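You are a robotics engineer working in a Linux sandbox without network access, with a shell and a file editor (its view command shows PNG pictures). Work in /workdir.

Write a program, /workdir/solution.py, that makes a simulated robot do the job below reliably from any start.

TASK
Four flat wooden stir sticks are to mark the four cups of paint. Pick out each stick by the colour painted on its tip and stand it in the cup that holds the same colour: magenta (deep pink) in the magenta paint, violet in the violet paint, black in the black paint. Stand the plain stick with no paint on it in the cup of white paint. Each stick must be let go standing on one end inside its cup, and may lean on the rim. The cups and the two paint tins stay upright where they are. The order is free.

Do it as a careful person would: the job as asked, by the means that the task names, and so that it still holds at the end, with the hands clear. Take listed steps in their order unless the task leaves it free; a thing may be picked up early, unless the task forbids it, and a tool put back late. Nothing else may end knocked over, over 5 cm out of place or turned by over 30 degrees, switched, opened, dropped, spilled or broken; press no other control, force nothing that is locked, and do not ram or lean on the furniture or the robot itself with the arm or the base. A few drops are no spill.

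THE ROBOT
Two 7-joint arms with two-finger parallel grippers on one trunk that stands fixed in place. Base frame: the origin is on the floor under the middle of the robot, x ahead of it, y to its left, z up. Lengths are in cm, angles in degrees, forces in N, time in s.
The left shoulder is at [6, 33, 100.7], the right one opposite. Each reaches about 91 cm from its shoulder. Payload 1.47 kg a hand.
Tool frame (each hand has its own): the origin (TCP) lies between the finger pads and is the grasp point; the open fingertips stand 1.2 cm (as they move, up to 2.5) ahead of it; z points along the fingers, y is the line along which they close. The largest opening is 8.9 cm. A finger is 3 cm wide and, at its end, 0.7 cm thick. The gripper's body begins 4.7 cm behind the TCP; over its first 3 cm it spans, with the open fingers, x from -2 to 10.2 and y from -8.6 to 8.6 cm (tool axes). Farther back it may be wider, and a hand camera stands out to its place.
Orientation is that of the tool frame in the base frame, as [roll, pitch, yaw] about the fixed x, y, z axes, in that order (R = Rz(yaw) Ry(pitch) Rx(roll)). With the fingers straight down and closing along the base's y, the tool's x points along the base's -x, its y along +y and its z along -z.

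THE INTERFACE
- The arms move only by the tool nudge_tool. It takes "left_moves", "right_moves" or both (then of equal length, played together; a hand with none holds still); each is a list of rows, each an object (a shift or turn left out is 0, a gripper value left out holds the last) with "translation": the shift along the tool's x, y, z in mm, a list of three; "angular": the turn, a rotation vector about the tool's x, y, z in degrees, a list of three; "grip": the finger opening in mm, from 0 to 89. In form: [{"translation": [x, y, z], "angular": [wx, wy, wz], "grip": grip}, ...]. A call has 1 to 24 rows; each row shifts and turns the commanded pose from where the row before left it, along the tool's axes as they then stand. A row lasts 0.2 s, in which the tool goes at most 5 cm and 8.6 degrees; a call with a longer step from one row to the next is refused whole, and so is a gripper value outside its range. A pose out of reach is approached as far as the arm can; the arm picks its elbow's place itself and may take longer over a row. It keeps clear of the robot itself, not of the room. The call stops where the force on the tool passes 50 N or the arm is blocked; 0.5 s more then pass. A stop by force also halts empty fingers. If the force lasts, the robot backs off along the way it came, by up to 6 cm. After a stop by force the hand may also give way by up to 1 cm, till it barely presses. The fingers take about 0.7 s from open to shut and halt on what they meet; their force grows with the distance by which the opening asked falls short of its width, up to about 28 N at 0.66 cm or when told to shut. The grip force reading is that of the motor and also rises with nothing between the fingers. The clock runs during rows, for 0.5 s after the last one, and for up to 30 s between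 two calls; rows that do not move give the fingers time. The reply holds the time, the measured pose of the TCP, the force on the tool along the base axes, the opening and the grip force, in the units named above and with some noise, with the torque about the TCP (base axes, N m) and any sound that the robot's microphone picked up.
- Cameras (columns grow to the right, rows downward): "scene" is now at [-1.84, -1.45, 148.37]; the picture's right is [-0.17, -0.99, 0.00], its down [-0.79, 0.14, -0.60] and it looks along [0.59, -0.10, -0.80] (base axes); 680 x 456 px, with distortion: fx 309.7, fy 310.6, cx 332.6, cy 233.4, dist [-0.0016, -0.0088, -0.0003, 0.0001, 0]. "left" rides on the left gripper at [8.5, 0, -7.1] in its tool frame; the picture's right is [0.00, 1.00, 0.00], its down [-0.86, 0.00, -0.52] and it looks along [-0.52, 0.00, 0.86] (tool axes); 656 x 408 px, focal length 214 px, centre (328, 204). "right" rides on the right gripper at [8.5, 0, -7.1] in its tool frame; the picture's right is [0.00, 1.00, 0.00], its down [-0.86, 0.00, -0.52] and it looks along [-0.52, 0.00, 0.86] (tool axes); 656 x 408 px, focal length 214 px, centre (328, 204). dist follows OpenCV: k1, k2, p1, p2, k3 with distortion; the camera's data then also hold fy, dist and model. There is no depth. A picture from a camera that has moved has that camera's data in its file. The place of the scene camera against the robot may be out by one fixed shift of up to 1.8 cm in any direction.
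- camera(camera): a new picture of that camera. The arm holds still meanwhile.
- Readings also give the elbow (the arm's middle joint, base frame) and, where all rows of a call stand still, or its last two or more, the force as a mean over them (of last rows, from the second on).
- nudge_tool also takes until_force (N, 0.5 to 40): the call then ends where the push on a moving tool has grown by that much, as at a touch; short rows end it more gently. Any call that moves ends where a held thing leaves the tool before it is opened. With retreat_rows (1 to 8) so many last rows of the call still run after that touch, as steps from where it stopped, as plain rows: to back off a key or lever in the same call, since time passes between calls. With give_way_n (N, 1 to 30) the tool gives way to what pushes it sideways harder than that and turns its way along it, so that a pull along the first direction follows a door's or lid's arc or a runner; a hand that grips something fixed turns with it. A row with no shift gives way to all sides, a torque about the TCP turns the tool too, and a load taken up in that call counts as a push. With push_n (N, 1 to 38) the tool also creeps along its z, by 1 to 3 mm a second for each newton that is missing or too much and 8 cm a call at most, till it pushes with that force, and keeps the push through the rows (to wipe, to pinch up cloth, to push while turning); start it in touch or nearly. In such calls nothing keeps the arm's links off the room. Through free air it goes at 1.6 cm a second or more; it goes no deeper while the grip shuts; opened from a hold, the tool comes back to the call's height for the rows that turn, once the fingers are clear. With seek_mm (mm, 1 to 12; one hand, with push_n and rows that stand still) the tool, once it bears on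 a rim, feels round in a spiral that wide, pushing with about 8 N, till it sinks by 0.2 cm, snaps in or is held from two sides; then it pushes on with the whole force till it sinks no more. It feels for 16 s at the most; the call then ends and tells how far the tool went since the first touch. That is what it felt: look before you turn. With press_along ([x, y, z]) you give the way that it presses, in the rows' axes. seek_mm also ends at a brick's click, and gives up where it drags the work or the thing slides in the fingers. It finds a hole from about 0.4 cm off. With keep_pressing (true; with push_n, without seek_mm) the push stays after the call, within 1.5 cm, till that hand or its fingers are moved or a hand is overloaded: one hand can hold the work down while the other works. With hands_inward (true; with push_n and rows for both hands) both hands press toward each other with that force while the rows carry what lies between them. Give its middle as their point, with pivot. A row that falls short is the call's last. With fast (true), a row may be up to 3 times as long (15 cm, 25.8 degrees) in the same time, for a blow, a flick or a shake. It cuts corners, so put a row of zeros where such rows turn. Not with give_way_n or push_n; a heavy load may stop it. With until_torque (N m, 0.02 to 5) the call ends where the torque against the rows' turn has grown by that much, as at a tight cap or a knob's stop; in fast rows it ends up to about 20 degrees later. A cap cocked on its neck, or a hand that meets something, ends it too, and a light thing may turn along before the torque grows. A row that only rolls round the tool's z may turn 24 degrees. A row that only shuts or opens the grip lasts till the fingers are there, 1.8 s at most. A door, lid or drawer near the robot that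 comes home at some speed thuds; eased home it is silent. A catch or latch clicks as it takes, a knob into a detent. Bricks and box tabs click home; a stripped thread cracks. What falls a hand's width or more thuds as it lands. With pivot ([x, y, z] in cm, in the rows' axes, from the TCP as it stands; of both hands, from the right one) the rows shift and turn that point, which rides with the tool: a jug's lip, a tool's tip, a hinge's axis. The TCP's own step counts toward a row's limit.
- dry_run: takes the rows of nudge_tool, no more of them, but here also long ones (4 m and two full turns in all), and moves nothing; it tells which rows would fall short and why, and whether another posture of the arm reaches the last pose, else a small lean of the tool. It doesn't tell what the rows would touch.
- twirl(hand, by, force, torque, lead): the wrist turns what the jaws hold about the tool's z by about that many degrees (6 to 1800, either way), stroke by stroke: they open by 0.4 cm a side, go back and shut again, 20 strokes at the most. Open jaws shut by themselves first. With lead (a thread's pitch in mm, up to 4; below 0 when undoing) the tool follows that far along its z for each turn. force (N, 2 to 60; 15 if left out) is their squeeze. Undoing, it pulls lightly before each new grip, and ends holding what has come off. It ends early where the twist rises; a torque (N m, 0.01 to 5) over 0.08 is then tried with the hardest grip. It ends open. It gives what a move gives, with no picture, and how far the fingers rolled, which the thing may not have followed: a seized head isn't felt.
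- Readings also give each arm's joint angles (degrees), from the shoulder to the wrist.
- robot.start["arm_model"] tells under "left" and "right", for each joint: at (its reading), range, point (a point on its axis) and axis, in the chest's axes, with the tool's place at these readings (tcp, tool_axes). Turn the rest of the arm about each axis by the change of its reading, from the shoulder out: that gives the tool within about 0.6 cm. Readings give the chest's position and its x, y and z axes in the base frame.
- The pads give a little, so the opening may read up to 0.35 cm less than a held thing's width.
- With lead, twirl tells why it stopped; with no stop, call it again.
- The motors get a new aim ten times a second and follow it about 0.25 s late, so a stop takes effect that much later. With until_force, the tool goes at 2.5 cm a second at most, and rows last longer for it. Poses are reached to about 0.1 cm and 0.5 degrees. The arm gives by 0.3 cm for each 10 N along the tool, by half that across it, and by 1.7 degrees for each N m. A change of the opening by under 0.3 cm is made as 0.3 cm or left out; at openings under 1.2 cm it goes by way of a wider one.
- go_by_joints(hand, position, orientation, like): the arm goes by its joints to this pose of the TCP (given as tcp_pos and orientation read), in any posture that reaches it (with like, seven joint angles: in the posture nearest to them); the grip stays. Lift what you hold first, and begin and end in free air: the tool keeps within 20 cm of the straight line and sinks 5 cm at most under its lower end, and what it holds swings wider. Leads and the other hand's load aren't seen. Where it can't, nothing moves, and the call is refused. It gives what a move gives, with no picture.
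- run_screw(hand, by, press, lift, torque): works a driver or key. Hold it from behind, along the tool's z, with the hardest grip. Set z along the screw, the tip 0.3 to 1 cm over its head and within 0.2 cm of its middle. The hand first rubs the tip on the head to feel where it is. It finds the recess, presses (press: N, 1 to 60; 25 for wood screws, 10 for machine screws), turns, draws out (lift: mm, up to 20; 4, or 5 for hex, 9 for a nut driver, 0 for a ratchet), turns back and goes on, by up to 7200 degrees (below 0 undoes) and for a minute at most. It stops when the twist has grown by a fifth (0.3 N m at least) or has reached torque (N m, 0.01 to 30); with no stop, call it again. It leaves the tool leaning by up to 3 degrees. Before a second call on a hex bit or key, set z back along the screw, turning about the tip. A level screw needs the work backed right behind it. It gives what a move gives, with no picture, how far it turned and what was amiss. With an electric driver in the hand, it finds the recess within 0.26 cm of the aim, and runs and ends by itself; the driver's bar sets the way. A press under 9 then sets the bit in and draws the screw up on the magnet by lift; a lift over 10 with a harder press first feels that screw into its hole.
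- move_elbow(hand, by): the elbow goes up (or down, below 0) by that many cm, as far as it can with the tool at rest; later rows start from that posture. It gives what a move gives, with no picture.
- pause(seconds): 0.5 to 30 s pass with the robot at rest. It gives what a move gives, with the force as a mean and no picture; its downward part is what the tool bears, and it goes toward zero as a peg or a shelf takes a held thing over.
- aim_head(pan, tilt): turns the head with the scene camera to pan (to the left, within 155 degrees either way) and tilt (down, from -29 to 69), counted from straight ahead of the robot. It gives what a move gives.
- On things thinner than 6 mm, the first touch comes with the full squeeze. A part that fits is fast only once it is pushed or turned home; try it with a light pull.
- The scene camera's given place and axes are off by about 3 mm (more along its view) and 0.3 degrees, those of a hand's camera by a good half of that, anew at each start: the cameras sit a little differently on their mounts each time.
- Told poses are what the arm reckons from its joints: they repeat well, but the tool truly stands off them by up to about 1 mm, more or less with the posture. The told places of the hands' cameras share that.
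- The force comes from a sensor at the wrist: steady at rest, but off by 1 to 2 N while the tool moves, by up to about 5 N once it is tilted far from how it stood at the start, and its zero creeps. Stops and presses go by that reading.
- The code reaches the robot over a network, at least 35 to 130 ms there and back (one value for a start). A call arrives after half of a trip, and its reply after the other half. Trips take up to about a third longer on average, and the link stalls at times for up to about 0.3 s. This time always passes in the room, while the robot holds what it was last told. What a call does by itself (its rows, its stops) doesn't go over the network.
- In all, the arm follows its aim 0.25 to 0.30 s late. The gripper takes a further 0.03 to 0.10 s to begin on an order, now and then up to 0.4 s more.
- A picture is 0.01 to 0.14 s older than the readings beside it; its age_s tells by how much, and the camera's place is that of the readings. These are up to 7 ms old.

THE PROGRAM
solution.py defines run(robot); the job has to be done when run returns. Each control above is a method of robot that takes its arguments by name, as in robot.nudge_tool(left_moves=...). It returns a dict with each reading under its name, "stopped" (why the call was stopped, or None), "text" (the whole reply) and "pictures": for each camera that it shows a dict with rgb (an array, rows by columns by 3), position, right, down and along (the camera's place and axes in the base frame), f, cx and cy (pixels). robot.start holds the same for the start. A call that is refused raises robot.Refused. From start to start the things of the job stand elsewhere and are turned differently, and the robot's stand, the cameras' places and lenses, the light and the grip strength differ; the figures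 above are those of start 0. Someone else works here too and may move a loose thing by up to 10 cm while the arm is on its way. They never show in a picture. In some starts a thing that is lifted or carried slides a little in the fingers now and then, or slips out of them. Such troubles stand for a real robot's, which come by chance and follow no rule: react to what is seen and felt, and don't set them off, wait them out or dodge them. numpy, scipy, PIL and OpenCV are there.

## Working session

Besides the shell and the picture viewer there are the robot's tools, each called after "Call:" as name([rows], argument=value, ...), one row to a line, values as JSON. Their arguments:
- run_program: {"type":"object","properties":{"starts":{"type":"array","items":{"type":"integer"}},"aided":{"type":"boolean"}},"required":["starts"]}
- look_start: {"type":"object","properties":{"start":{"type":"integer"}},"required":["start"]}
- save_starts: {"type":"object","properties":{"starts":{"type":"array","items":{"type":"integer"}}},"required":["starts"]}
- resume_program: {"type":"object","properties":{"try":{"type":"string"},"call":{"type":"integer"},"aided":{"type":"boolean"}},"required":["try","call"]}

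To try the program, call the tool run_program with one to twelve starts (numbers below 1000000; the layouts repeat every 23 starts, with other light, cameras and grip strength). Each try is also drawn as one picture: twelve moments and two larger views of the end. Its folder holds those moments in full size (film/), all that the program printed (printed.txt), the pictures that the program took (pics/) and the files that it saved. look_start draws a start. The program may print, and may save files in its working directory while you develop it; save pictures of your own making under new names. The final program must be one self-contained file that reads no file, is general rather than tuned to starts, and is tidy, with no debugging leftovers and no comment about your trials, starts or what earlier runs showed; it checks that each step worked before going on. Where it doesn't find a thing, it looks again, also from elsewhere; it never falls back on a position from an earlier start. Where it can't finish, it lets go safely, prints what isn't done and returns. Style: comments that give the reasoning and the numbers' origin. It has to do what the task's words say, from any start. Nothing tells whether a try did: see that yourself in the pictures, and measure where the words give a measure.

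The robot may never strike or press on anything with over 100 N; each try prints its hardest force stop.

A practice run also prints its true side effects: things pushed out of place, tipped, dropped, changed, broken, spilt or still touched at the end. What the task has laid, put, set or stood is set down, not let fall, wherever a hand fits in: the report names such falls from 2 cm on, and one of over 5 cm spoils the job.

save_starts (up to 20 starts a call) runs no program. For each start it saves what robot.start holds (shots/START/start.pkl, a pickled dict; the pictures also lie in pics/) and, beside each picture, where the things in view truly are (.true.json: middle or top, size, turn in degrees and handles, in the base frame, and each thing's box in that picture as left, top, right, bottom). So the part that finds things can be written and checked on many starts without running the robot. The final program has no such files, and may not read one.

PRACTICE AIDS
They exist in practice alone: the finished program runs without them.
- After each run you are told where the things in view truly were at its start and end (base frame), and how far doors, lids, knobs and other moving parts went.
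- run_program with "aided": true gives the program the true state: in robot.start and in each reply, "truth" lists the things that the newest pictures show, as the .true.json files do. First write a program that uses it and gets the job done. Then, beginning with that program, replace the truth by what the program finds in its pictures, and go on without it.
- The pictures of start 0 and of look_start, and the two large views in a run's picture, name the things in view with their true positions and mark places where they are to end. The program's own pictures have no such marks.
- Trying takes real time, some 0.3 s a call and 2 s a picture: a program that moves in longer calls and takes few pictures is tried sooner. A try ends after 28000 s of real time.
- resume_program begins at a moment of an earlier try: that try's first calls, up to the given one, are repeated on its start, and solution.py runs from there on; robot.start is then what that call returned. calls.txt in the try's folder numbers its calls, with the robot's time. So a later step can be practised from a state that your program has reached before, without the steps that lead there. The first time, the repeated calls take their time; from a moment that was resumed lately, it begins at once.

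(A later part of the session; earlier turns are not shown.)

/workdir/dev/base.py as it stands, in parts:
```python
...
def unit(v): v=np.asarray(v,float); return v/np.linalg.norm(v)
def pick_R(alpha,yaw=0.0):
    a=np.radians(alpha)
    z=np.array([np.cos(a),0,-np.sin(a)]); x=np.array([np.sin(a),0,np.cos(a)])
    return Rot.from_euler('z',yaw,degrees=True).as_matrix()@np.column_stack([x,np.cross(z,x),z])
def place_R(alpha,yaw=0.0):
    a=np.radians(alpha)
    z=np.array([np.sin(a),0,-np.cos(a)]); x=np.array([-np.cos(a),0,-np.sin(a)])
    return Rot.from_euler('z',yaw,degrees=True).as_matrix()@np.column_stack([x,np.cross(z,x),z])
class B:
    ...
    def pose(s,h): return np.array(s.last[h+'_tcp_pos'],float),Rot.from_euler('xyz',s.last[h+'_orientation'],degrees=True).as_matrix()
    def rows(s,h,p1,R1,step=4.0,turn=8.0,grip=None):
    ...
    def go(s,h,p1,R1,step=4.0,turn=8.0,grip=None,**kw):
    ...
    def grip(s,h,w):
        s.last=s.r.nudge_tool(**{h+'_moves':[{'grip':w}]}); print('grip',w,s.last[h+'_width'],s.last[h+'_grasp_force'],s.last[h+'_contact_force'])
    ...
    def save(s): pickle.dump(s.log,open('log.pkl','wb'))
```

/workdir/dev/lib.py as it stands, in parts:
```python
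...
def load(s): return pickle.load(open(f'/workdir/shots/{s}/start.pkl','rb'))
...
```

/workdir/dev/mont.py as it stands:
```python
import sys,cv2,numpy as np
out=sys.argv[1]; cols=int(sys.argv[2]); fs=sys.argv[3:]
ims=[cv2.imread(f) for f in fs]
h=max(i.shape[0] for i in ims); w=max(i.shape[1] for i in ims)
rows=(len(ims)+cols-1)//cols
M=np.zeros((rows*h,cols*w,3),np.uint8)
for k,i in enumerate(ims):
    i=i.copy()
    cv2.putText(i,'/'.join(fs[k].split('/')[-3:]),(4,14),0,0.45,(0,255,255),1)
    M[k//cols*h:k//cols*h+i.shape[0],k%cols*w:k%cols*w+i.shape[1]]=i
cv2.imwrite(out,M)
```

```bash
cd /workdir; ls runs/004_start2 runs/004_start2/pics | head -60; grep -v -E "^(left_|right_|chest|head|t:)" runs/004_start2/printed.txt | cut -c1-260 | tail -n +2 | head -48
```

```text
runs/004_start2:
calls.txt
film
film.png
log.pkl
pics
printed.txt
solution.py

runs/004_start2/pics:
000_left.json
000_left.png
000_right.json
000_right.png
000_scene.json
000_scene.png
004_left.json
004_left.png
006_left.json
006_left.png
008_left.json
008_left.png
011_left.json
011_left.png
013_left.json
013_left.png
015_left.json
015_left.png
019_left.json
019_left.png
021_left.json
021_left.png
022_scene.json
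022_scene.png
025_left.json
025_left.png
028_left.json
028_left.png
031_left.json
031_left.png
033_left.json
033_left.png
036_left.json
036_left.png
038_scene.json
038_scene.png
042_right.json
042_right.png
044_right.json
044_right.png
046_right.json
046_right.png
049_right.json
049_right.png
051_right.json
051_right.png
053_right.json
053_right.png
057_right.json
057_right.png
t=6.3 left n=25 err=[-0.01  0.03  0.  ] rot=0.22 q=[14.9, -44.2, 5.3, 148.0, -14.2, 39.1, 27.9] elbow=[-10.32, 36.81, 125.29] F=[-0.8, -0.2, -1.2] w=8.88 pics=[]
left joints allow a turn about the tool's z of: [240.0, -200.0]
t=8.1 left n=5 err=[-0.03  0.02 -0.03] rot=0.22 q=[9.7, -39.7, -20.4, 160.6, -19.3, 18.0, 5.4] elbow=[-8.4, 37.29, 126.39] F=[-1.0, -0.1, -1.1] w=3.28 pics=[]
t=9.4 left n=3 err=[ 0.02 -0.03 -0.05] rot=0.10 q=[4.0, -34.4, -21.1, 172.7, -22.8, 1.2, 4.9] elbow=[-6.31, 35.8, 127.6] F=[-0.7, -0.3, -1.7] w=3.28 pics=[]
t=12.3 left n=10 err=[-0.09  0.01  0.07] rot=0.00 q=[1.8, -23.1, -20.2, 174.8, -22.9, -12.0, 4.4] elbow=[-0.89, 35.01, 129.6] F=[-0.9, -0.2, -1.0] w=3.28 pics=[]
grip 0 1.81 27.5 [-1.0, -0.1, -0.9]
t=14.7 left n=3 err=[ 0.01 -0.05  0.05] rot=0.10 q=[3.5, -31.9, -20.9, 173.3, -22.9, -1.8, 4.9] elbow=[-5.21, 35.61, 128.2] F=[-0.8, 0.3, -1.1] w=1.81 pics=[]
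{'name': 'black-tipped stir stick', 'centre': [51.9, 37.4, 90.9], 'size': [15.0, 1.8, 0.2], 'yaw': 1.0, 'tilt': 0, 'foot_top_z': [90.8, 91.0]}
t=16.0 left n=3 err=[-0.03 -0.04  0.  ] rot=0.10 q=[9.7, -50.1, -19.7, 161.7, -20.7, 27.8, 6.3] elbow=[-12.8, 38.0, 123.3] F=[-1.0, -0.3, -0.8] w=1.81 pics=[]
t=21.0 left n=22 err=[0.04 0.08 0.03] rot=0.45 q=[-3.5, -33.9, 42.2, 148.6, 46.3, 10.8, 156.7] elbow=[-6.9, 28.69, 127.2] F=[-1.2, 0.1, -1.2] w=1.81 pics=[]
{'name': 'black-tipped stir stick', 'centre': [46.5, 6.3, 97.5], 'size': [15.0, 1.8, 0.2], 'yaw': -89.0, 'tilt': 90, 'foot_top_z': [90.0, 105.0]}
t=22.3 left n=2 err=[0.05 0.08 0.03] rot=0.41 q=[5.9, -48.6, 39.4, 161.8, 51.4, 14.7, 157.3] elbow=[-13.5, 31.69, 123.1] F=[-0.5, 0.2, -1.6] w=1.81 pics=[]
t=23.4 left n=2 err=[ 0.04 -0.09  0.04] rot=0.22 q=[-2.0, -29.3, 44.2, 150.7, 49.7, 4.1, 153.9] elbow=[-4.88, 28.98, 128.09] F=[-0.9, -0.5, -1.5] w=1.81 pics=[]
t=25.4 left n=7 err=[-0.07  0.06 -0.02] rot=0.43 q=[22.5, -6.0, 25.1, 157.3, 40.6, -24.4, 159.2] elbow=[6.7, 30.31, 130.3] F=[-0.9, -0.2, -1.9] w=1.81 pics=[]
{'name': 'black-tipped stir stick', 'centre': [46.3, 6.3, 84.9], 'size': [15.0, 1.8, 0.2], 'yaw': -110.0, 'tilt': 90, 'foot_top_z': [77.4, 92.5]}
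STOP stopped in row 14 (left hand): the force on the tool changed by as much as was asked; the commanded pose now lies on the row's line, as far along as the tool got
t=28.9 left n=20 err=[0.02 0.04 0.95] rot=0.36 q=[22.8, -3.8, 24.1, 157.7, 37.2, -26.4, 161.2] elbow=[7.82, 29.91, 130.32] F=[-0.4, -0.4, -0.6] w=1.81 pics=[]
left joints allow a turn about the tool's z of: [360.0, -10.0]
stopped in row 14 (left hand): the force on the tool changed by as much as was asked; the commanded pose now lies on the row's line, as far along as the tool got
{'name': 'black-tipped stir stick', 'centre': [46.4, 6.3, 83.9], 'size': [15.0, 1.8, 0.2], 'yaw': -157.0, 'tilt': 90, 'foot_top_z': [76.4, 91.4]}
foot [46.43359369  6.53170951 76.452771  ]
t=29.9 left n=1 err=[ 0.   -0.03  0.03] rot=0.12 q=[22.7, -4.3, 24.3, 157.5, 37.9, -25.8, 160.5] elbow=[7.5, 29.99, 130.31] F=[-0.9, -0.4, -1.3] w=1.81 pics=[]
t=32.4 left n=7 err=[ 0.03  0.01 -0.03] rot=0.34 q=[-58.7, -26.7, 93.4, 133.5, 53.9, 22.3, 150.2] elbow=[3.5, 18.81, 126.7] F=[-0.3, -0.5, -0.9] w=1.81 pics=[]
{'name': 'black-tipped stir stick', 'centre': [48.7, 5.3, 83.7], 'size': [15.0, 1.8, 0.2], 'yaw': 156.0, 'tilt': 70, 'foot_top_z': [76.6, 90.7]}
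grip 40 4.0 0.1 [-0.4, -0.4, -0.9]
{'name': 'black-tipped stir stick', 'centre': [48.6, 5.3, 82.4], 'size': [15.0, 1.8, 0.2], 'yaw': 154.0, 'tilt': 52, 'foot_top_z': [76.4, 88.3]}
t=35.2 left n=5 err=[-0.01  0.07 -0.02] rot=0.10 q=[-39.9, -33.4, 71.4, 136.3, 51.5, 32.7, 152.8] elbow=[-2.1, 19.7, 126.1] F=[-0.7, 0.1, -0.4] w=4.0 pics=[]
{'name': 'black-tipped stir stick', 'centre': [48.6, 5.3, 82.4], 'size': [15.0, 1.8, 0.2], 'yaw': 154.0, 'tilt': 52, 'foot_top_z': [76.4, 88.3]}
t=37.7 left n=8 err=[ 0.05 -0.07  0.05] rot=0.00 q=[-30.0, -52.2, 17.1, 143.1, 35.9, 66.9, 130.1] elbow=[-10.61, 21.59, 122.6] F=[-0.2, -0.2, -0.6] w=4.0 pics=[]
t=44.0 right n=25 err=[-0.05 -0.02  0.03] rot=0.16 q=[7.3, -49.1, -1.1, 151.4, -7.9, 38.0, 10.6] elbow=[-12.51, -35.49, 123.91] F=[1.3, -0.2, -0.6] w=8.88 pics=[]
right joints allow a turn about the tool's z of: [220.0, -230.0]
t=45.5 right n=3 err=[-0.    0.02 -0.1 ] rot=0.13 q=[5.1, -44.8, -1.3, 164.7, -9.6, 20.5, 11.7] elbow=[-10.79, -34.6, 125.19] F=[1.0, -0.5, -1.4] w=3.28 pics=[]
t=46.8 right n=3 err=[-0.01 -0.05  0.02] rot=0.00 q=[1.6, -42.6, 1.2, 177.9, -11.2, 4.9, 13.6] elbow=[-9.97, -33.3, 125.8] F=[1.2, -0.6, -1.4] w=3.28 pics=[]
t=49.7 right n=11 err=[0.08 0.   0.03] rot=0.13 q=[-4.9, -30.5, 7.4, 179.9, -11.6, -9.8, 15.0] elbow=[-4.3, -31.4, 128.61] F=[0.8, -0.5, -1.7] w=3.28 pics=[]
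grip 0 1.81 28.3 [0.9, -0.6, -1.4]
t=52.3 right n=3 err=[ 0.05 -0.01  0.11] rot=0.13 q=[0.6, -40.0, 2.0, 178.4, -11.5, 1.7, 14.0] elbow=[-8.8, -33.01, 126.52] F=[0.8, -0.5, -1.1] w=1.81 pics=[]
{'name': 'violet-tipped stir stick', 'centre': [49.6, -30.5, 91.0], 'size': [15.0, 1.8, 0.2], 'yaw': 0.0, 'tilt': 0, 'foot_top_z': [90.9, 91.1]}
t=53.6 right n=3 err=[-0.09  0.04 -0.03] rot=0.31 q=[7.2, -56.1, -2.2, 166.1, -10.4, 30.2, 12.5] elbow=[-15.2, -35.88, 121.4] F=[1.0, -0.3, -1.5] w=1.81 pics=[]
t=58.7 right n=22 err=[ 0.05  0.04 -0.16] rot=0.25 q=[-11.6, -29.3, 46.5, 143.8, 52.8, 11.3, 147.3] elbow=[-4.19, -27.02, 128.0] F=[1.3, -0.1, -1.2] w=1.81 pics=[]
{'name': 'violet-tipped stir stick', 'centre': [49.9, -7.1, 97.3], 'size': [15.0, 1.8, 0.2], 'yaw': 35.0, 'tilt': 93, 'foot_top_z': [89.8, 104.8]}
t=60.0 right n=2 err=[-0.09 -0.    0.02] rot=0.39 q=[-0.4, -42.7, 41.4, 157.6, 60.2, 13.0, 145.8] elbow=[-10.99, -29.41, 124.89] F=[1.1, 0.0, -1.5] w=1.81 pics=[]
t=61.3 right n=2 err=[0.03 0.02 0.07] rot=0.42 q=[-8.0, -23.9, 46.4, 145.8, 57.7, 3.7, 142.3] elbow=[-1.99, -27.99, 129.01] F=[1.4, 0.0, -1.5] w=1.81 pics=[]
t=64.2 right n=7 err=[ 0.02 -0.    0.05] rot=0.38 q=[33.8, -2.7, 7.3, 154.0, 32.7, -23.5, 160.4] elbow=[8.82, -30.3, 130.22] F=[1.0, -0.1, -1.3] w=1.81 pics=[]
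{'name': 'violet-tipped stir stick', 'centre': [50.0, -7.1, 85.1], 'size': [15.0, 1.8, 0.2], 'yaw': 31.0, 'tilt': 93, 'foot_top_z': [77.6, 92.6]}
STOP stopped in row 15 (right hand): the force on the tool changed by as much as was asked; the commanded pose now lies on the row's line, as far along as the tool got
t=67.8 right n=21 err=[ 0.   -0.1   0.86] rot=0.26 q=[33.5, -0.8, 5.9, 155.1, 25.8, -25.7, 165.6] elbow=[9.69, -29.9, 130.1] F=[1.4, 0.0, -1.3] w=1.81 pics=[]
right joints allow a turn about the tool's z of: [10.0, -340.0]
stopped in row 15 (right hand): the force on the tool changed by as much as was asked; the commanded pose now lies on the row's line, as far along as the tool got
```

View /workdir/runs/004_start2/film.png

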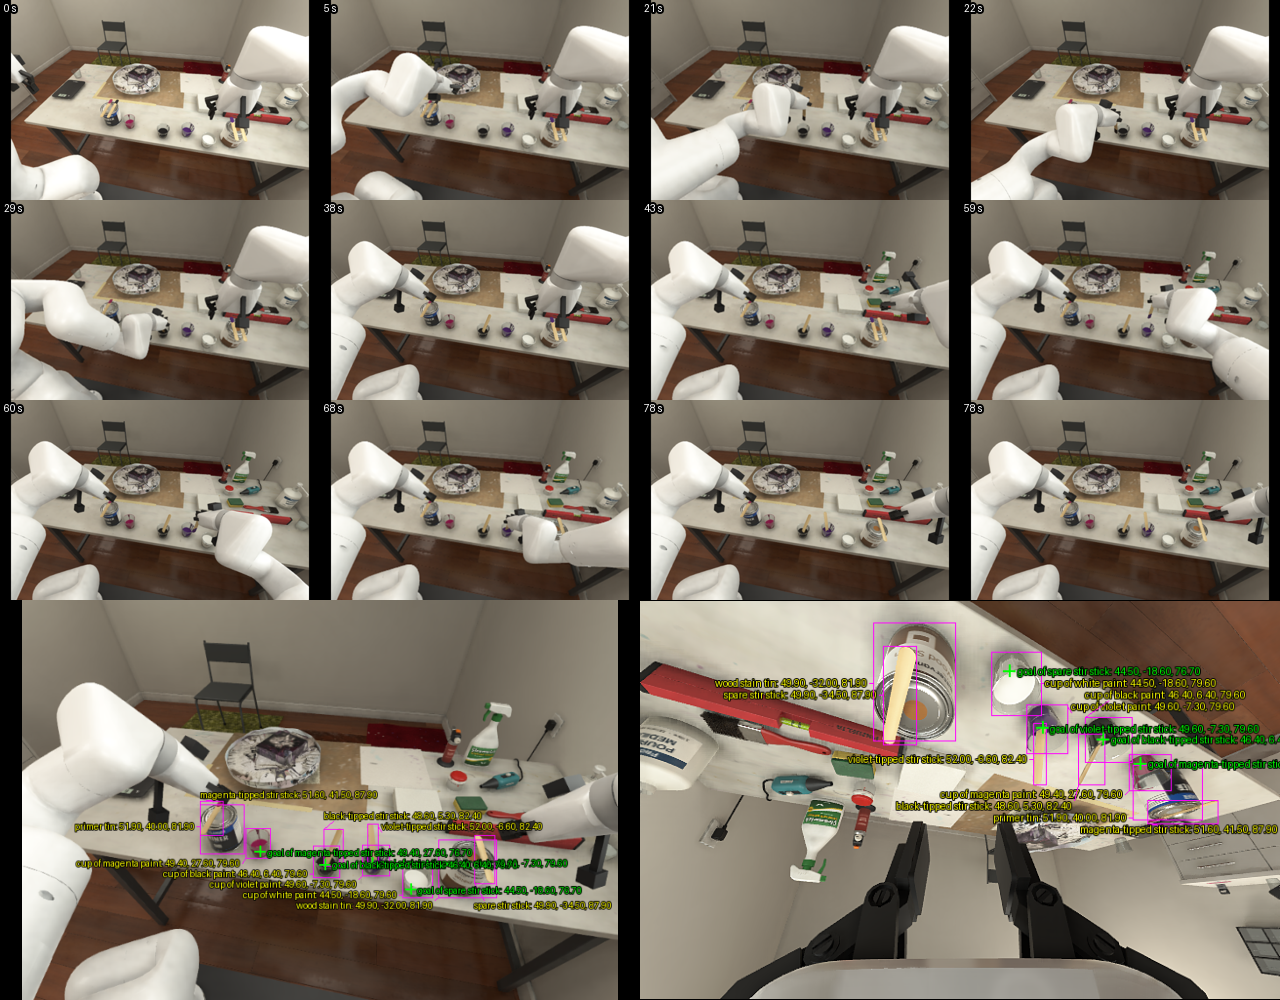

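```bash
cd /workdir; P=runs/004_start2/pics; python3 dev/mont.py dev/m1.png 3 $P/004_left.png $P/006_left.png $P/008_left.png $P/011_left.png $P/015_left.png $P/019_left.png $P/021_left.png $P/025_left.png $P/031_left.png $P/033_left.png $P/036_left.png $P/022_scene.png
```

```text
(no output)
```

View /workdir/dev/m1.png

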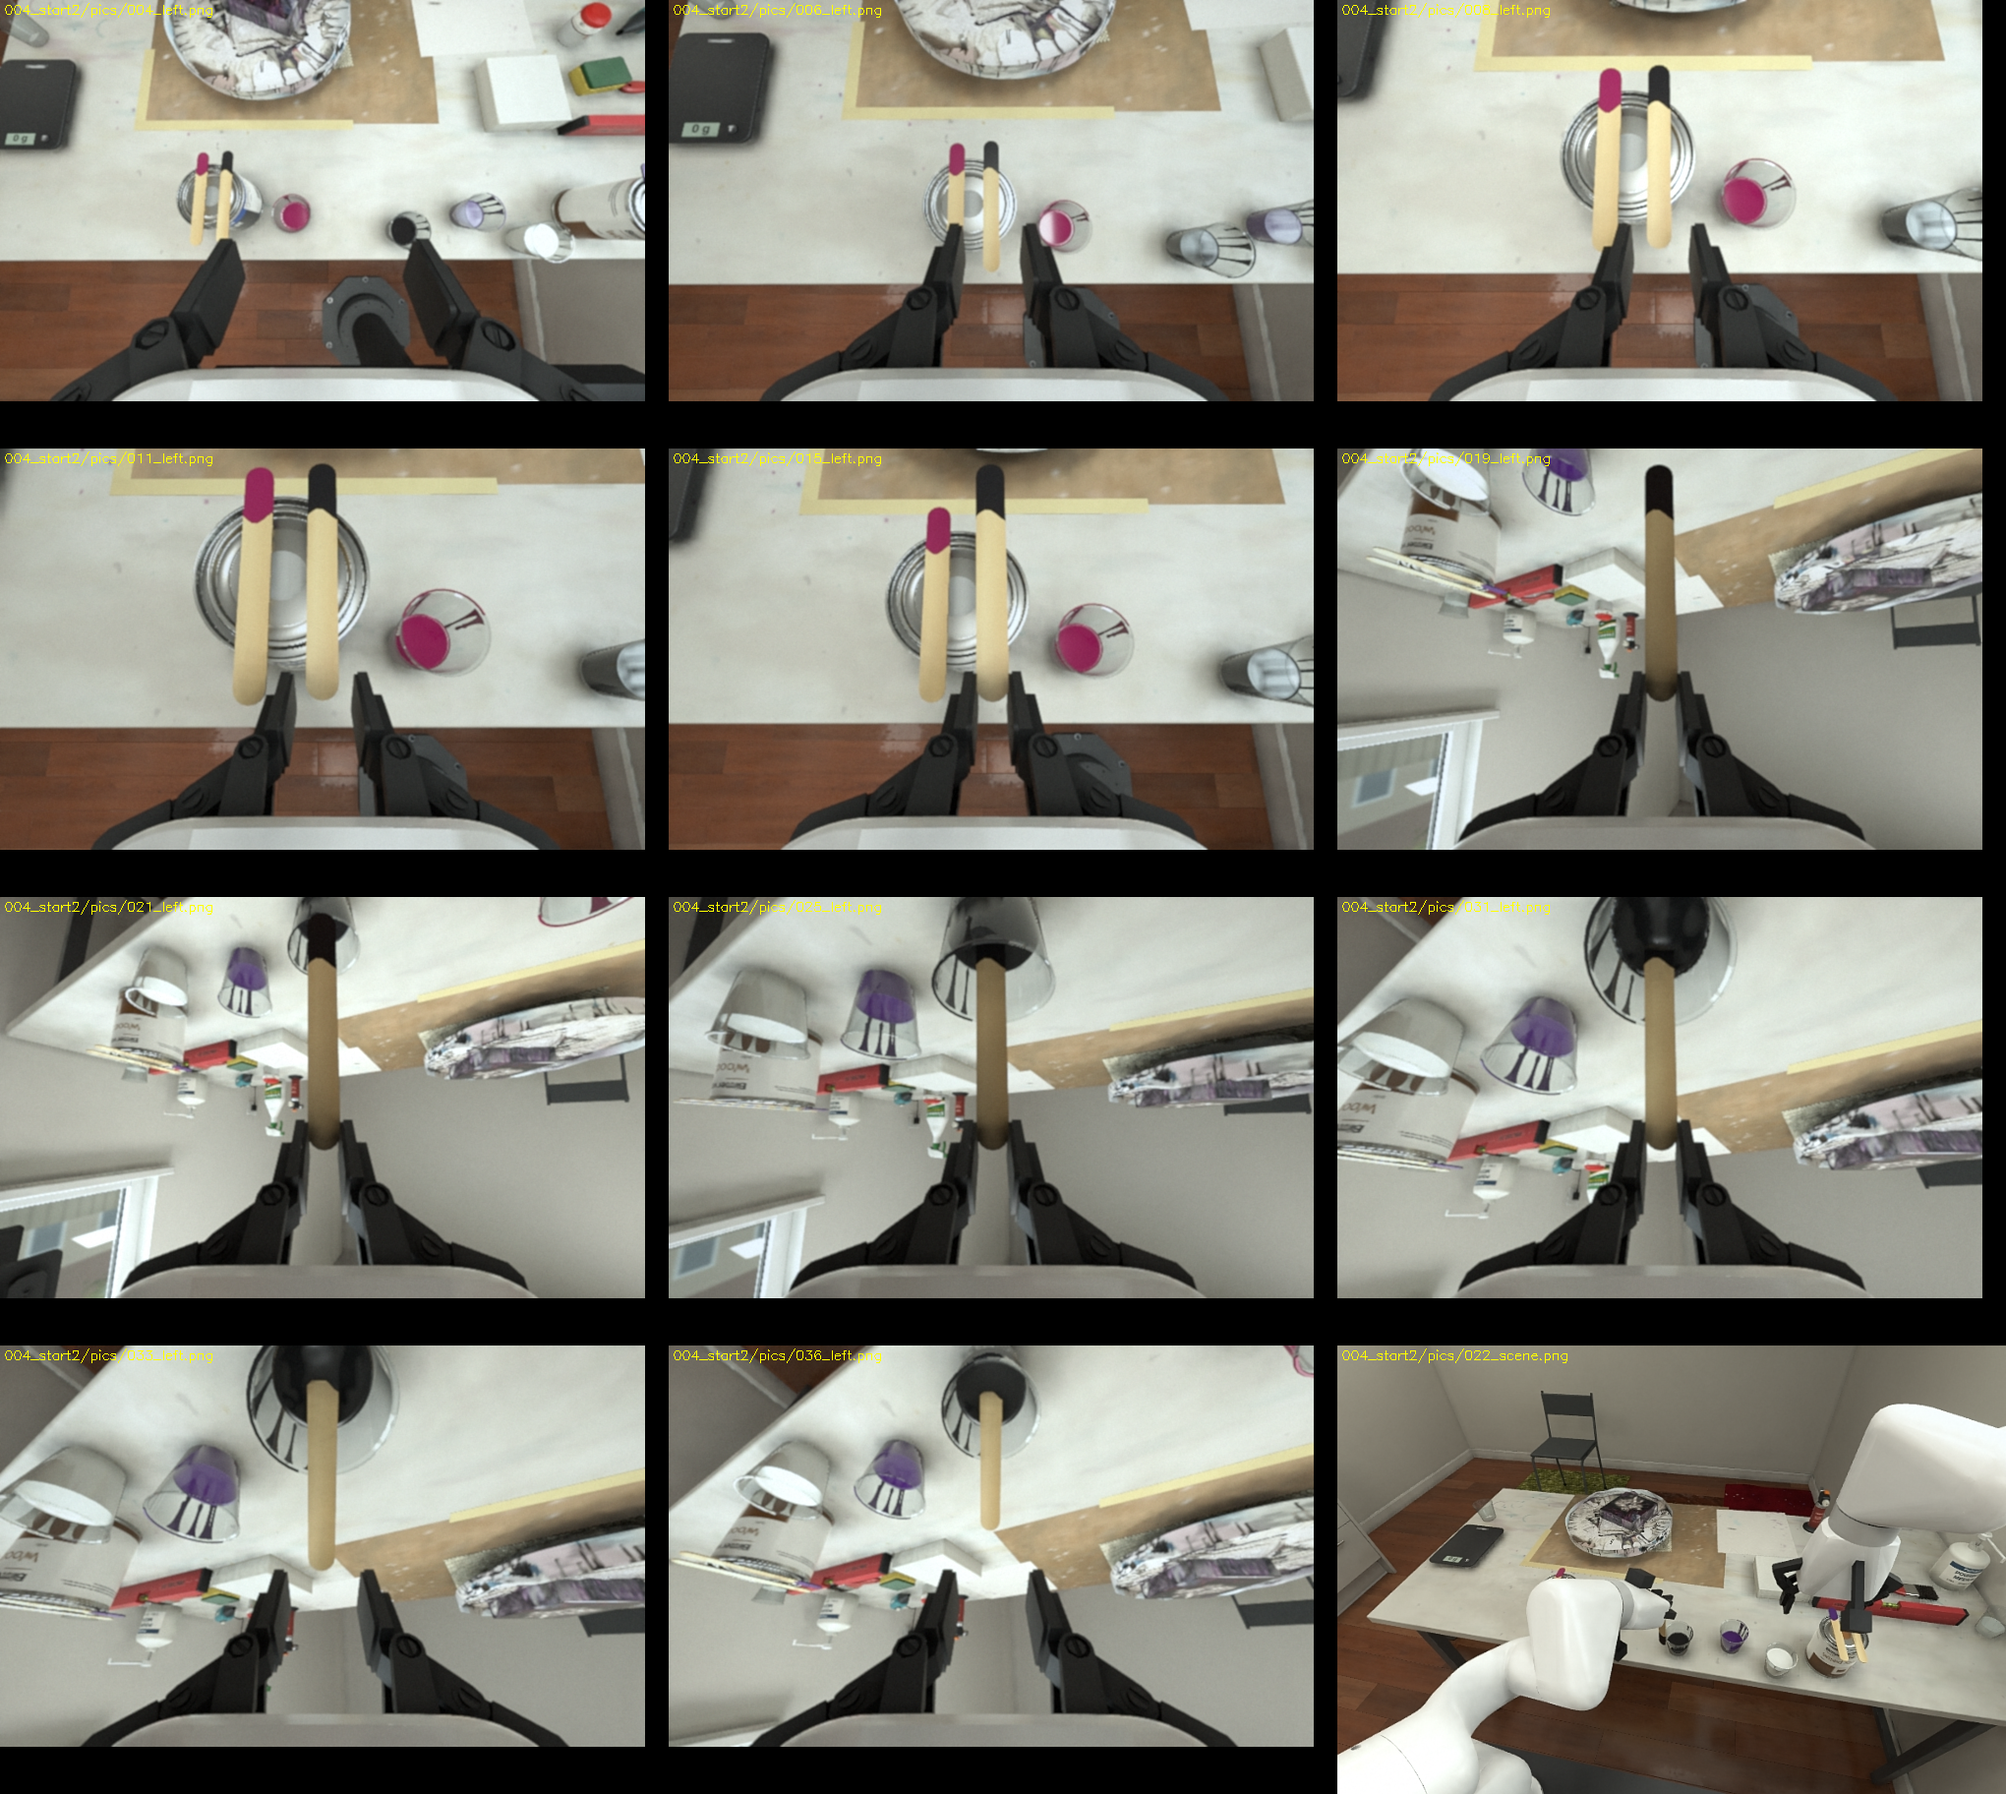

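```bash
cd /workdir; P=runs/004_start2/pics; ls $P/*right.png; cat runs/004_start2/calls.txt | sed -n 48,66p | cut -c1-150; python3 - <<'E'
import pickle,cv2,numpy as np
L=pickle.load(open('/workdir/runs/004_start2/log.pkl','rb'))
ims=[cv2.putText(np.ascontiguousarray(l['pic']['rgb'][:330,228:428,::-1]),l['tag'],(2,320),0,0.6,(0,255,255),2) for l in L if l['cam']=='right'][3:]
cv2.imwrite('/workdir/dev/m1.png',np.hstack(ims))
E
```

```text
runs/004_start2/pics/000_right.png
runs/004_start2/pics/042_right.png
runs/004_start2/pics/044_right.png
runs/004_start2/pics/046_right.png
runs/004_start2/pics/049_right.png
runs/004_start2/pics/051_right.png
runs/004_start2/pics/053_right.png
runs/004_start2/pics/057_right.png
runs/004_start2/pics/059_right.png
runs/004_start2/pics/063_right.png
runs/004_start2/pics/066_right.png
runs/004_start2/pics/069_right.png
runs/004_start2/pics/072_right.png
runs/004_start2/pics/074_right.png
48 58.7 s nudge_tool
49 58.8 s camera
50 60.0 s nudge_tool
51 60.1 s camera
52 60.1 s camera
53 61.3 s nudge_tool
54 64.2 s nudge_tool
55 64.3 s camera
56 67.8 s nudge_tool
57 67.9 s camera
58 68.7 s nudge_tool
59 71.8 s nudge_tool
60 71.9 s camera
61 73.7 s nudge_tool
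62 73.8 s camera
63 75.4 s nudge_tool
64 75.5 s camera
65 77.7 s nudge_tool
66 77.8 s camera
```

View /workdir/dev/m1.png

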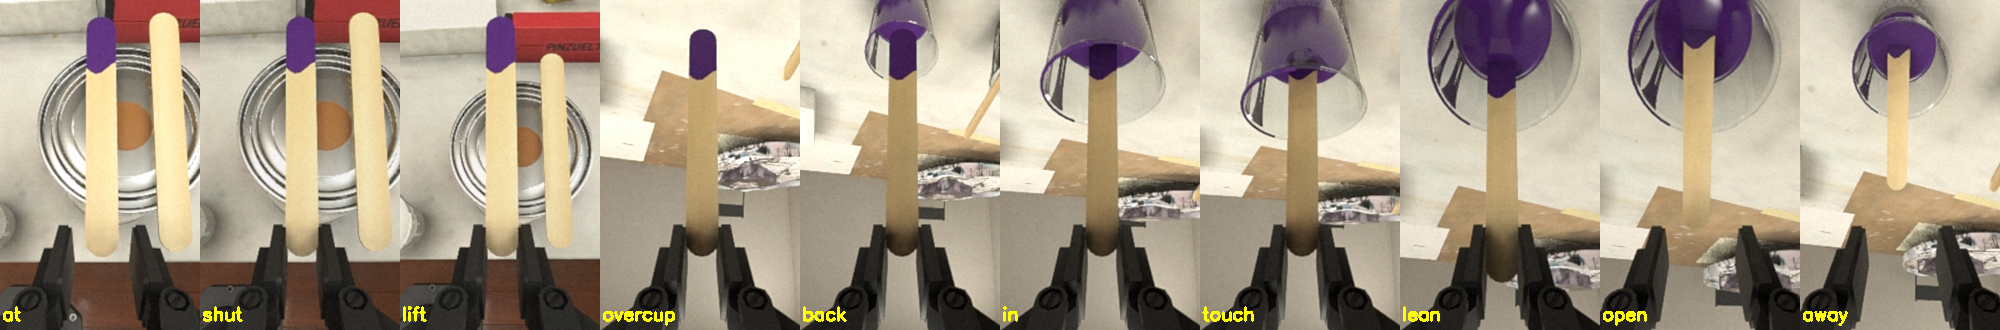

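```bash
cd /workdir; cat > dev/exp2.py <<'E'
LIKE={'left':[10,-30,-5,135,-5,60,5],'right':[10,-30,-5,135,-5,60,5]}
def eul(R): return Rot.from_matrix(R).as_euler('xyz',degrees=True).tolist()
def run(robot):
    b=B(robot)
    T={}
    def cam(h,tag):
        b.cam(h,tag)
        for x in b.last.get('truth') or []: T[x['name']]=x
    for x in robot.start['truth']: T[x['name']]=x
    def home(h,p,R):
        t0=b.last['t']
        try:
            b.last=robot.go_by_joints(hand=h,position=list(map(float,p)),orientation=eul(R),like=LIKE[h])
            print('home',h,b.last['t']-t0,b.last[h+'_tcp_pos'],b.last[h+'_joint angles'],b.last['stopped'])
        except robot.Refused as e:
            print('REFUSED',e); b.go(h,p,R)
    S={'left':1,'right':-1}
    RS=pick_R(68)
    def survey(tag):
        home('left',[47,30,112],RS); home('right',[47,-40,112],RS)
        cam('left',tag); cam('right',tag)
        b.go('left',[47,8,112],RS); cam('left',tag); b.go('left',[47,35,112],RS)
        b.go('right',[47,-15,112],RS); cam('right',tag); b.go('right',[47,-40,112],RS)
    survey('survey')
    if LOOK:
        for pan in (-130,-80,100):
            b.last=robot.aim_head(pan=pan,tilt=35); cam('scene','room')
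        b.last=robot.aim_head(pan=0,tilt=50)
    for h,name,cupn,off,lean in (('left','black-tipped stir stick','cup of black paint',1.3,13),('left','magenta-tipped stir stick','cup of magenta paint',0.8,17),('right','violet-tipped stir stick','cup of violet paint',1.3,13),('right','spare stir stick','cup of white paint',1.7,10)):
        al=50
        R=pick_R(al)
        def gp():
            c=np.array(T[name]['centre']); return c, c-[7.5,0,0]+[1.8,0,-0.1]-R@np.array([1.5,0,2.5])
        c,p=gp()
        b.go(h,p+[5,0,12],R,grip=33); cam(h,'above')
        c,p=gp()
        if LOOK:
            print(robot.dry_run(**{h+'_moves':b.rows(h,p,R)})['text'])
            print(robot.dry_run(**{h+'_moves':b.rows(h,p-[12,0,0],R)}))
        b.go(h,p+[0,0,3],R,step=2.5); cam(h,'pre')
        c,p=gp()
        b.go(h,p,R,step=0.4,until_force=3); cam(h,'at')
        b.grip(h,0)
        if abs(b.last[h+'_width']-1.8)>0.3: print('NOGRIP'); b.grip(h,40); b.go(h,p+[5,0,14],R); continue
        b.go(h,p+[0,0,3],R,step=1); cam(h,'lift'); print(T[name])
        tip=R.T@(c+[7.5,0,0]-p)
        b.go(h,[p[0]+3,p[1],105],R)
        def cp():
            cup=np.array(T[cupn]['centre'])
            yaw=np.degrees(np.arctan2(cup[1]-33*S[h],cup[0]-6))
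            Rp=place_R(al-lean,yaw); hd=unit(Rp[:,2]*[1,1,0]); d=Rp@np.array([np.sin(np.radians(al)),0,np.cos(np.radians(al))])
            return np.array([cup[0],cup[1],76.4])+off*hd,Rp,hd,d
        f,Rp,hd,d=cp()
        b.go(h,f-7*hd+[0,0,14]-Rp@tip,Rp); cam(h,'back'); print(T[name])
        if b.last[h+'_width']<1.5: print('LOST'); cam('scene','lost'); home(h,[47,35*S[h],112],RS); cam(h,'lost'); continue
        f,Rp,hd,d=cp()
        b.go(h,f-(off+4)*hd+[0,0,9]-Rp@tip,Rp,step=2); cam(h,'near')
        f,Rp,hd,d=cp()
        b.go(h,f-off*hd+[0,0,8.5]-Rp@tip,Rp,step=1.5)
        b.go(h,f-off*hd+[0,0,4.5]-Rp@tip,Rp,step=1.0,until_force=3); cam(h,'in')
        b.go(h,f-0.6*d-Rp@tip,Rp,step=0.6,until_force=3)
        b.go(h,f+1.5*d-Rp@tip,Rp,step=0.1,until_force=2.0); cam(h,'touch'); print(T[name])
        b.grip(h,33)
        p,R2=b.pose(h)
        b.go(h,p-6*d-2*hd,R2,step=1.5); cam(h,'away'); print(T[name],T[cupn]['centre'])
        b.go(h,[p[0],p[1],106],R2)
        home(h,[47,35*S[h],112],RS)
    b.grip('left',89); b.grip('right',89)
    survey('final')
    cam('scene','final')
    b.save()
LOOK=True
E
cat dev/base.py dev/exp2.py > solution.py
```

```text
(no output)
```

Call:
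run_program(starts=[25], aided=true)

```text
start 25: the program ran to its end; ended at 146 s after 128 calls; force stops 0; side effects: none; picture: runs/005_start25/film.png
truly, at the start (base frame, cm): magenta-tipped stir stick middle [51.6, 41.5, 87.9], turned 0.0 degrees; cup of magenta paint middle [49.4, 27.6, 79.6], turned 109.0 degrees; violet-tipped stir stick middle [49.6, -30.5, 87.9], turned 0.0 degrees; cup of violet paint middle [49.6, -7.3, 79.6], turned 29.0 degrees; black-tipped stir stick middle [51.9, 37.5, 87.9], turned 0.0 degrees; cup of black paint middle [46.4, 6.4, 79.6], turned -12.0 degrees; spare stir stick middle [49.9, -34.5, 87.9], turned 0.0 degrees; cup of white paint middle [44.5, -18.6, 79.6], turned -36.0 degrees; wood stain tin middle [49.9, -32.0, 81.9], turned -90.0 degrees; primer tin middle [51.9, 40.0, 81.9], turned -90.0 degrees; new canvas middle [76.5, -22.0, 78.0], turned -87.0 degrees
truly, at the end (base frame, cm): magenta-tipped stir stick middle [52.2, 27.2, 82.4], turned 170.0 degrees; cup of magenta paint middle [49.8, 27.5, 79.6], turned 109.0 degrees; violet-tipped stir stick middle [52.5, -5.6, 83.8], turned -155.0 degrees; cup of violet paint middle [49.7, -7.1, 79.6], turned 27.0 degrees; black-tipped stir stick middle [53.8, 37.4, 87.9], turned -3.0 degrees; cup of black paint middle [46.4, 6.4, 79.6], turned -12.0 degrees; spare stir stick middle [46.8, -17.5, 82.5], turned -152.0 degrees; cup of white paint middle [44.5, -18.6, 79.6], turned -36.0 degrees; primer tin middle [51.9, 40.0, 81.9], turned -90.0 degrees; wood stain tin middle [49.9, -32.0, 81.9], turned -90.0 degrees; spirit level middle [68.5, -51.0, 78.6], turned -90.0 degrees
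truly, parts that move: paint tray turns from 0 (shut) to 360 (open) degrees: 0 at the start, 0 to 0 on the way, 0 at the end
1.8] F=[0.0, -0.1, 0.2] w=1.81 pics=[]
t=118.3 right n=3 err=[ 0.05  0.01 -0.  ] rot=0.35 q=[-21.3, -41.4, 43.2, 152.5, 59.0, 28.6, 138.1] elbow=[-8.1, -23.7, 125.18] F=[0.1, -0.2, -0.1] w=1.81 pics=[]
t=120.5 right n=4 err=[-0.01 -0.02 -0.05] rot=0.35 q=[-18.9, -34.6, 46.1, 155.3, 65.8, 19.1, 132.0] elbow=[-5.69, -25.01, 126.88] F=[-0.1, 0.0, 0.2] w=1.81 pics=[]
t=122.8 right n=8 err=[ 0.02 -0.07 -0.02] rot=0.15 q=[-16.5, -19.1, 47.9, 152.2, 76.5, 5.2, 119.7] elbow=[1.08, -27.49, 129.51] F=[0.0, 0.0, 0.0] w=1.81 pics=[]
STOP stopped in row 9 (right hand): the force on the tool changed by as much as was asked; the commanded pose now lies on the row's line, as far along as the tool got
t=125.2 right n=21 err=[ 0.24 -0.    1.44] rot=0.20 q=[-15.3, -17.4, 47.4, 152.0, 79.6, 3.4, 116.4] elbow=[1.8, -27.89, 129.71] F=[0.0, -0.1, 0.0] w=1.81 pics=[]
{'name': 'spare stir stick', 'centre': [47.2, -17.7, 83.8], 'size': [15.0, 1.8, 0.2], 'yaw': -157.0, 'tilt': 80, 'foot_top_z': [76.4, 91.2]}
grip 33 3.32 0.1 [0.0, -0.1, 0.1]
t=127.6 right n=4 err=[-0.02  0.01  0.06] rot=0.10 q=[-20.1, -35.3, 45.2, 153.3, 62.7, 21.6, 134.4] elbow=[-5.8, -24.69, 126.81] F=[0.1, -0.5, -0.1] w=3.27 pics=[]
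{'name': 'spare stir stick', 'centre': [46.8, -17.5, 82.5], 'size': [15.0, 1.8, 0.2], 'yaw': -152.0, 'tilt': 50, 'foot_top_z': [76.7, 88.4]} [44.5, -18.6, 79.6]
t=128.8 right n=2 err=[0.08 0.05 0.01] rot=0.32 q=[-25.1, -41.9, 40.6, 144.4, 51.1, 36.8, 143.1] elbow=[-7.61, -22.91, 125.22] F=[0.2, -0.1, -0.1] w=3.27 pics=[]
home right 3.5 [46.97, -35.02, 112.01] [6.6, -30.6, -7.7, 127.5, -4.0, 60.9, 0.5] None
grip 89 8.88 0.0 [0.3, 0.5, -0.5]
grip 89 8.88 0.1 [0.0, 0.0, 0.0]
home left 1.0 [46.98, 30.02, 111.97] [8.0, -30.1, -2.1, 127.3, -3.8, 60.9, 7.2] None
home right 0.8999999999999773 [47.03, -40.03, 112.03] [8.5, -30.1, -15.6, 126.2, -5.7, 61.1, -4.7] None
t=139.3 left n=6 err=[-0.02  0.11  0.06] rot=0.00 q=[12.3, -15.2, 21.2, 113.0, -7.4, 62.9, 36.1] elbow=[2.69, 31.81, 130.31] F=[0.4, 0.1, -0.5] w=8.88 pics=[]
t=142.1 left n=7 err=[ 0.09 -0.14 -0.05] rot=0.00 q=[5.7, -30.3, -6.8, 127.4, -3.5, 60.8, 0.4] elbow=[-4.22, 34.6, 128.6] F=[0.2, 0.2, -0.4] w=8.88 pics=[]
t=144.1 right n=7 err=[-0.1   0.02 -0.1 ] rot=0.51 q=[13.8, -21.9, 12.1, 120.2, -6.0, 61.6, 27.5] elbow=[-0.21, -33.4, 129.81] F=[0.0, -0.1, 0.1] w=8.88 pics=[]
t=146.1 right n=7 err=[-0.07  0.   -0.13] rot=0.22 q=[6.9, -30.2, -14.4, 126.7, -4.9, 60.8, -5.5] elbow=[-4.09, -35.49, 128.61] F=[-0.1, 0.3, -0.4] w=8.88 pics=[]
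```

```bash
cd /workdir; sed -E 's/ elbow=\[[^]]*\]//; s/ pics=\[\]//; s/; the commanded pose.*//; s/.size.: \[15.0, 1.8, 0.2\], //' runs/005_start25/printed.txt | cut -c1-700 | head -78 | grep -v "^t=.*n=[1-9] err=\[ *-\?0\.[01][0-9]\? \+-\?0\.[01]\?[0-9]\? \+-\?0\.[01]\?[0-9]\?" 
```

```text
home left 3.3 [46.96, 30.0, 112.03] [10.0, -30.3, -3.5, 127.4, -5.1, 60.8, 8.2] None
home right 3.4000000000000004 [47.01, -40.01, 111.96] [8.9, -30.3, -15.7, 126.4, -6.3, 61.0, -4.2] None
t=12.6 right n=7 err=[0.   0.04 0.01] rot=0.20 q=[14.3, -21.7, 11.6, 119.8, -6.0, 61.8, 27.9] F=[0.0, -0.6, -0.2] w=8.88
every row is in reach
{'stopped': None, 'text': "left hand would fall short: row 5, 6 (row 5: the arm would meet the robot's body; short by 3.3 cm and 0.0 degrees; another posture of the arm reaches the last pose)", 'left hand would fall short': "row 5, 6 (row 5: the arm would meet the robot's body; short by 3.3 cm and 0.0 degrees; another posture of the arm reaches the last pose)", 'truth': [{'name': 'magenta-tipped stir stick', 'centre': [51.6, 41.5, 87.9], 'yaw': 0.0, 'tilt': 0, 'foot_top_z': [87.8, 88.0]}, {'name': 'cup of magenta paint', 'centre': [49.4, 27.6, 79.6], 'size': [7.3, 7.1, 7.1], 'yaw': 109.0, 'tilt': 0, 'foot_top_z': [76.0, 83.1]}, {'name': 'violet-tipped stir stick', 'centre': [49.6, -30.5, 87.
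grip 0 1.81 25.3 [0.6, 0.5, -0.4]
t=31.9 left n=4 err=[-0.   -0.02  0.03] rot=0.22 q=[3.2, -32.2, -16.5, 174.0, -8.4, -2.2, -5.6] F=[0.4, 0.4, -0.6] w=1.81
{'name': 'black-tipped stir stick', 'centre': [51.9, 37.5, 91.0], 'yaw': 0.0, 'tilt': 0, 'foot_top_z': [90.9, 91.1]}
STOP stopped in row 4 (left hand): the held thing left the tool
t=38.1 left n=21 err=[ 0.07 -0.01  0.02] rot=0.13 q=[-13.4, -39.1, 41.0, 141.3, 46.1, 38.8, 146.8] F=[0.9, 0.3, -0.9] w=0.0
{'name': 'black-tipped stir stick', 'centre': [53.8, 37.4, 87.9], 'yaw': -3.0, 'tilt': 0, 'foot_top_z': [87.8, 88.0]}
LOST
home left 3.6999999999999957 [47.0, 35.01, 111.98] [6.9, -30.6, -7.8, 127.5, -4.4, 60.7, 0.9] None
t=43.3 left n=4 err=[-0.   -0.03  0.06] rot=0.28 q=[6.4, -33.6, -21.0, 156.4, -5.0, 16.7, -11.3] F=[0.3, 0.5, -0.9] w=3.27
every row is in reach
{'stopped': None, 'text': 'left hand would fall short: row 6 (row 6: joint 2, 4 at its end (1 is at the shoulder); short by 3.6 cm and 0.0 degrees; another posture of the arm reaches the last pose)', 'left hand would fall short': 'row 6 (row 6: joint 2, 4 at its end (1 is at the shoulder); short by 3.6 cm and 0.0 degrees; another posture of the arm reaches the last pose)', 'truth': [{'name': 'magenta-tipped stir stick', 'centre': [51.6, 41.5, 87.9], 'yaw': 0.0, 'tilt': 0, 'foot_top_z': [87.8, 88.0]}, {'name': 'cup of magenta paint', 'centre': [49.4, 27.6, 79.6], 'size': [7.3, 7.1, 7.1], 'yaw': 109.0, 'tilt': 0, 'foot_top_z': [76.0, 83.1]}, {'name': 'violet-tipped stir stick', 'centre': [49.6
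grip 0 1.81 25.9 [0.1, 0.9, 0.3]
{'name': 'magenta-tipped stir stick', 'centre': [51.6, 41.5, 90.7], 'yaw': -1.0, 'tilt': 1, 'foot_top_z': [90.6, 90.8]}
t=56.1 left n=23 err=[-0.02  0.04 -0.07] rot=0.45 q=[-31.2, -43.4, 32.2, 145.2, 37.5, 44.3, 151.7] F=[0.2, 0.5, -0.6] w=1.81
{'name': 'magenta-tipped stir stick', 'centre': [45.8, 28.2, 97.4], 'yaw': 170.0, 'tilt': 75, 'foot_top_z': [90.1, 104.7]}
t=60.9 left n=5 err=[-0.    0.07  0.04] rot=0.32 q=[-36.5, -20.9, 45.9, 145.4, 38.8, 19.9, 151.7] F=[0.7, 0.2, -0.7] w=1.81
STOP stopped in row 3 (left hand): the force on the tool changed by as much as was asked
t=64.4 left n=21 err=[ 0.56 -0.12  1.96] rot=0.41 q=[-39.8, -12.1, 51.8, 147.0, 35.6, 9.0, 153.3] F=[0.5, 0.6, -0.1] w=1.81
{'name': 'magenta-tipped stir stick', 'centre': [53.1, 27.1, 83.8], 'yaw': 171.0, 'tilt': 78, 'foot_top_z': [76.4, 91.1]}
grip 33 3.32 0.2 [0.8, 0.4, -0.8]
{'name': 'magenta-tipped stir stick', 'centre': [52.2, 27.2, 82.4], 'yaw': 170.0, 'tilt': 52, 'foot_top_z': [76.4, 88.3]} [49.8, 27.5, 79.6]
home left 3.799999999999997 [47.02, 35.03, 111.96] [6.8, -30.5, -7.7, 127.4, -4.2, 60.8, 0.8] None
every row is in reach
{'stopped': None, 'text': 'right hand would fall short: row 4, 5, 6 (row 4: joint 4 at its end (1 is at the shoulder); short by 0.7 cm and 0.0 degrees; no clear posture reaches the last pose from here; it does with the tool turned by [11.0, 0.0, 10.0] degrees about the base axes)', 'right hand would fall short': 'row 4, 5, 6 (row 4: joint 4 at its end (1 is at the shoulder); short by 0.7 cm and 0.0 degrees; no clear posture reaches the last pose from here; it does with the tool turned by [11.0, 0.0, 10.0] degrees about the base axes)', 'truth': [{'name': 'magenta-tipped stir stick', 'centre': [52.2, 27.2, 82.4], 'yaw': 170.0, 'tilt': 52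, 'foot_top_z': [76.4, 88.3]}, {'name': 'cup of magenta 
t=76.9 right n=8 err=[-0.    0.01 -0.04] rot=0.30 q=[-4.7, -30.4, 7.3, 180.1, -11.0, -10.1, 14.3] F=[0.0, -0.2, 0.1] w=3.27
grip 0 1.81 25.9 [-0.1, -0.2, 0.2]
{'name': 'violet-tipped stir stick', 'centre': [49.6, -30.5, 91.0], 'yaw': 0.0, 'tilt': 0, 'foot_top_z': [90.9, 91.1]}
t=85.6 right n=21 err=[ 0.05 -0.03 -0.19] rot=0.12 q=[-15.5, -32.7, 41.8, 138.5, 41.4, 34.4, 150.1] F=[-0.3, -0.7, -0.2] w=1.81
{'name': 'violet-tipped stir stick', 'centre': [46.5, -9.2, 97.4], 'yaw': -155.0, 'tilt': 80, 'foot_top_z': [90.0, 104.8]}
STOP stopped in row 6 (right hand): the force on the tool changed by as much as was asked
t=94.2 right n=22 err=[0.43 0.19 1.75] rot=0.63 q=[-83.9, -7.1, 118.6, 136.6, 35.6, 4.5, 151.7] F=[0.1, -0.2, 0.2] w=1.81
{'name': 'violet-tipped stir stick', 'centre': [52.4, -5.6, 83.8], 'yaw': -155.0, 'tilt': 79, 'foot_top_z': [76.4, 91.2]}
grip 33 3.32 0.0 [0.2, -0.1, -0.1]
{'name': 'violet-tipped stir stick', 'centre': [52.5, -5.6, 83.8], 'yaw': -155.0, 'tilt': 79, 'foot_top_z': [76.4, 91.2]} [49.7, -7.1, 79.6]
home right 3.700000000000003 [47.05, -34.99, 112.02] [2.3, -30.2, -4.3, 127.3, -1.8, 60.8, -1.4] None
t=102.6 right n=3 err=[-0.    0.    0.07] rot=0.20 q=[1.3, -38.7, -4.4, 161.3, -2.8, 17.5, -0.9] F=[0.2, -0.5, -0.3] w=3.32
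every row is in reach
{'stopped': None, 'text': 'right hand would fall short: row 4, 5, 6 (row 4: joint 4 at its end (1 is at the shoulder); short by 0.7 cm and 0.0 degrees; no clear posture reaches the last pose from here; it does with the tool turned by [11.0, 0.0, 10.0] degrees about the base axes)', 'right hand would fall short': 'row 4, 5, 6 (row 4: joint 4 at its end (1 is at the shoulder); short by 0.7 cm and 0.0 degrees; no clear posture reaches the last pose from here; it does with the tool turned by [11.0, 0.0, 10.0] degrees about the base axes)', 'truth': [{'name': 'magenta-tipped stir stick', 'centre': [52.2, 27.2, 82.4], 'yaw': 170.0, 'tilt': 52, 'foot_top_z': [76.4, 88.3]}, {'name': 'cup of magenta 
grip 0 1.81 25.7 [-0.2, 0.0, 0.0]
t=109.3 right n=4 err=[-0.    0.03  0.11] rot=0.17 q=[0.1, -39.4, -5.2, 178.4, -3.3, 1.0, -2.0] F=[0.0, -0.1, -0.3] w=1.81
{'name': 'spare stir stick', 'centre': [49.9, -34.4, 91.1], 'yaw': 1.0, 'tilt': 0, 'foot_top_z': [91.0, 91.2]}
t=115.8 right n=22 err=[ 0.04 -0.07  0.02] rot=0.34 q=[-18.8, -58.6, 32.1, 154.4, 50.5, 46.0, 143.0] F=[0.1, 0.2, 0.3] w=1.81
{'name': 'spare stir stick', 'centre': [40.8, -20.1, 97.8], 'yaw': -156.0, 'tilt': 80, 'foot_top_z': [90.4, 105.2]}
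```

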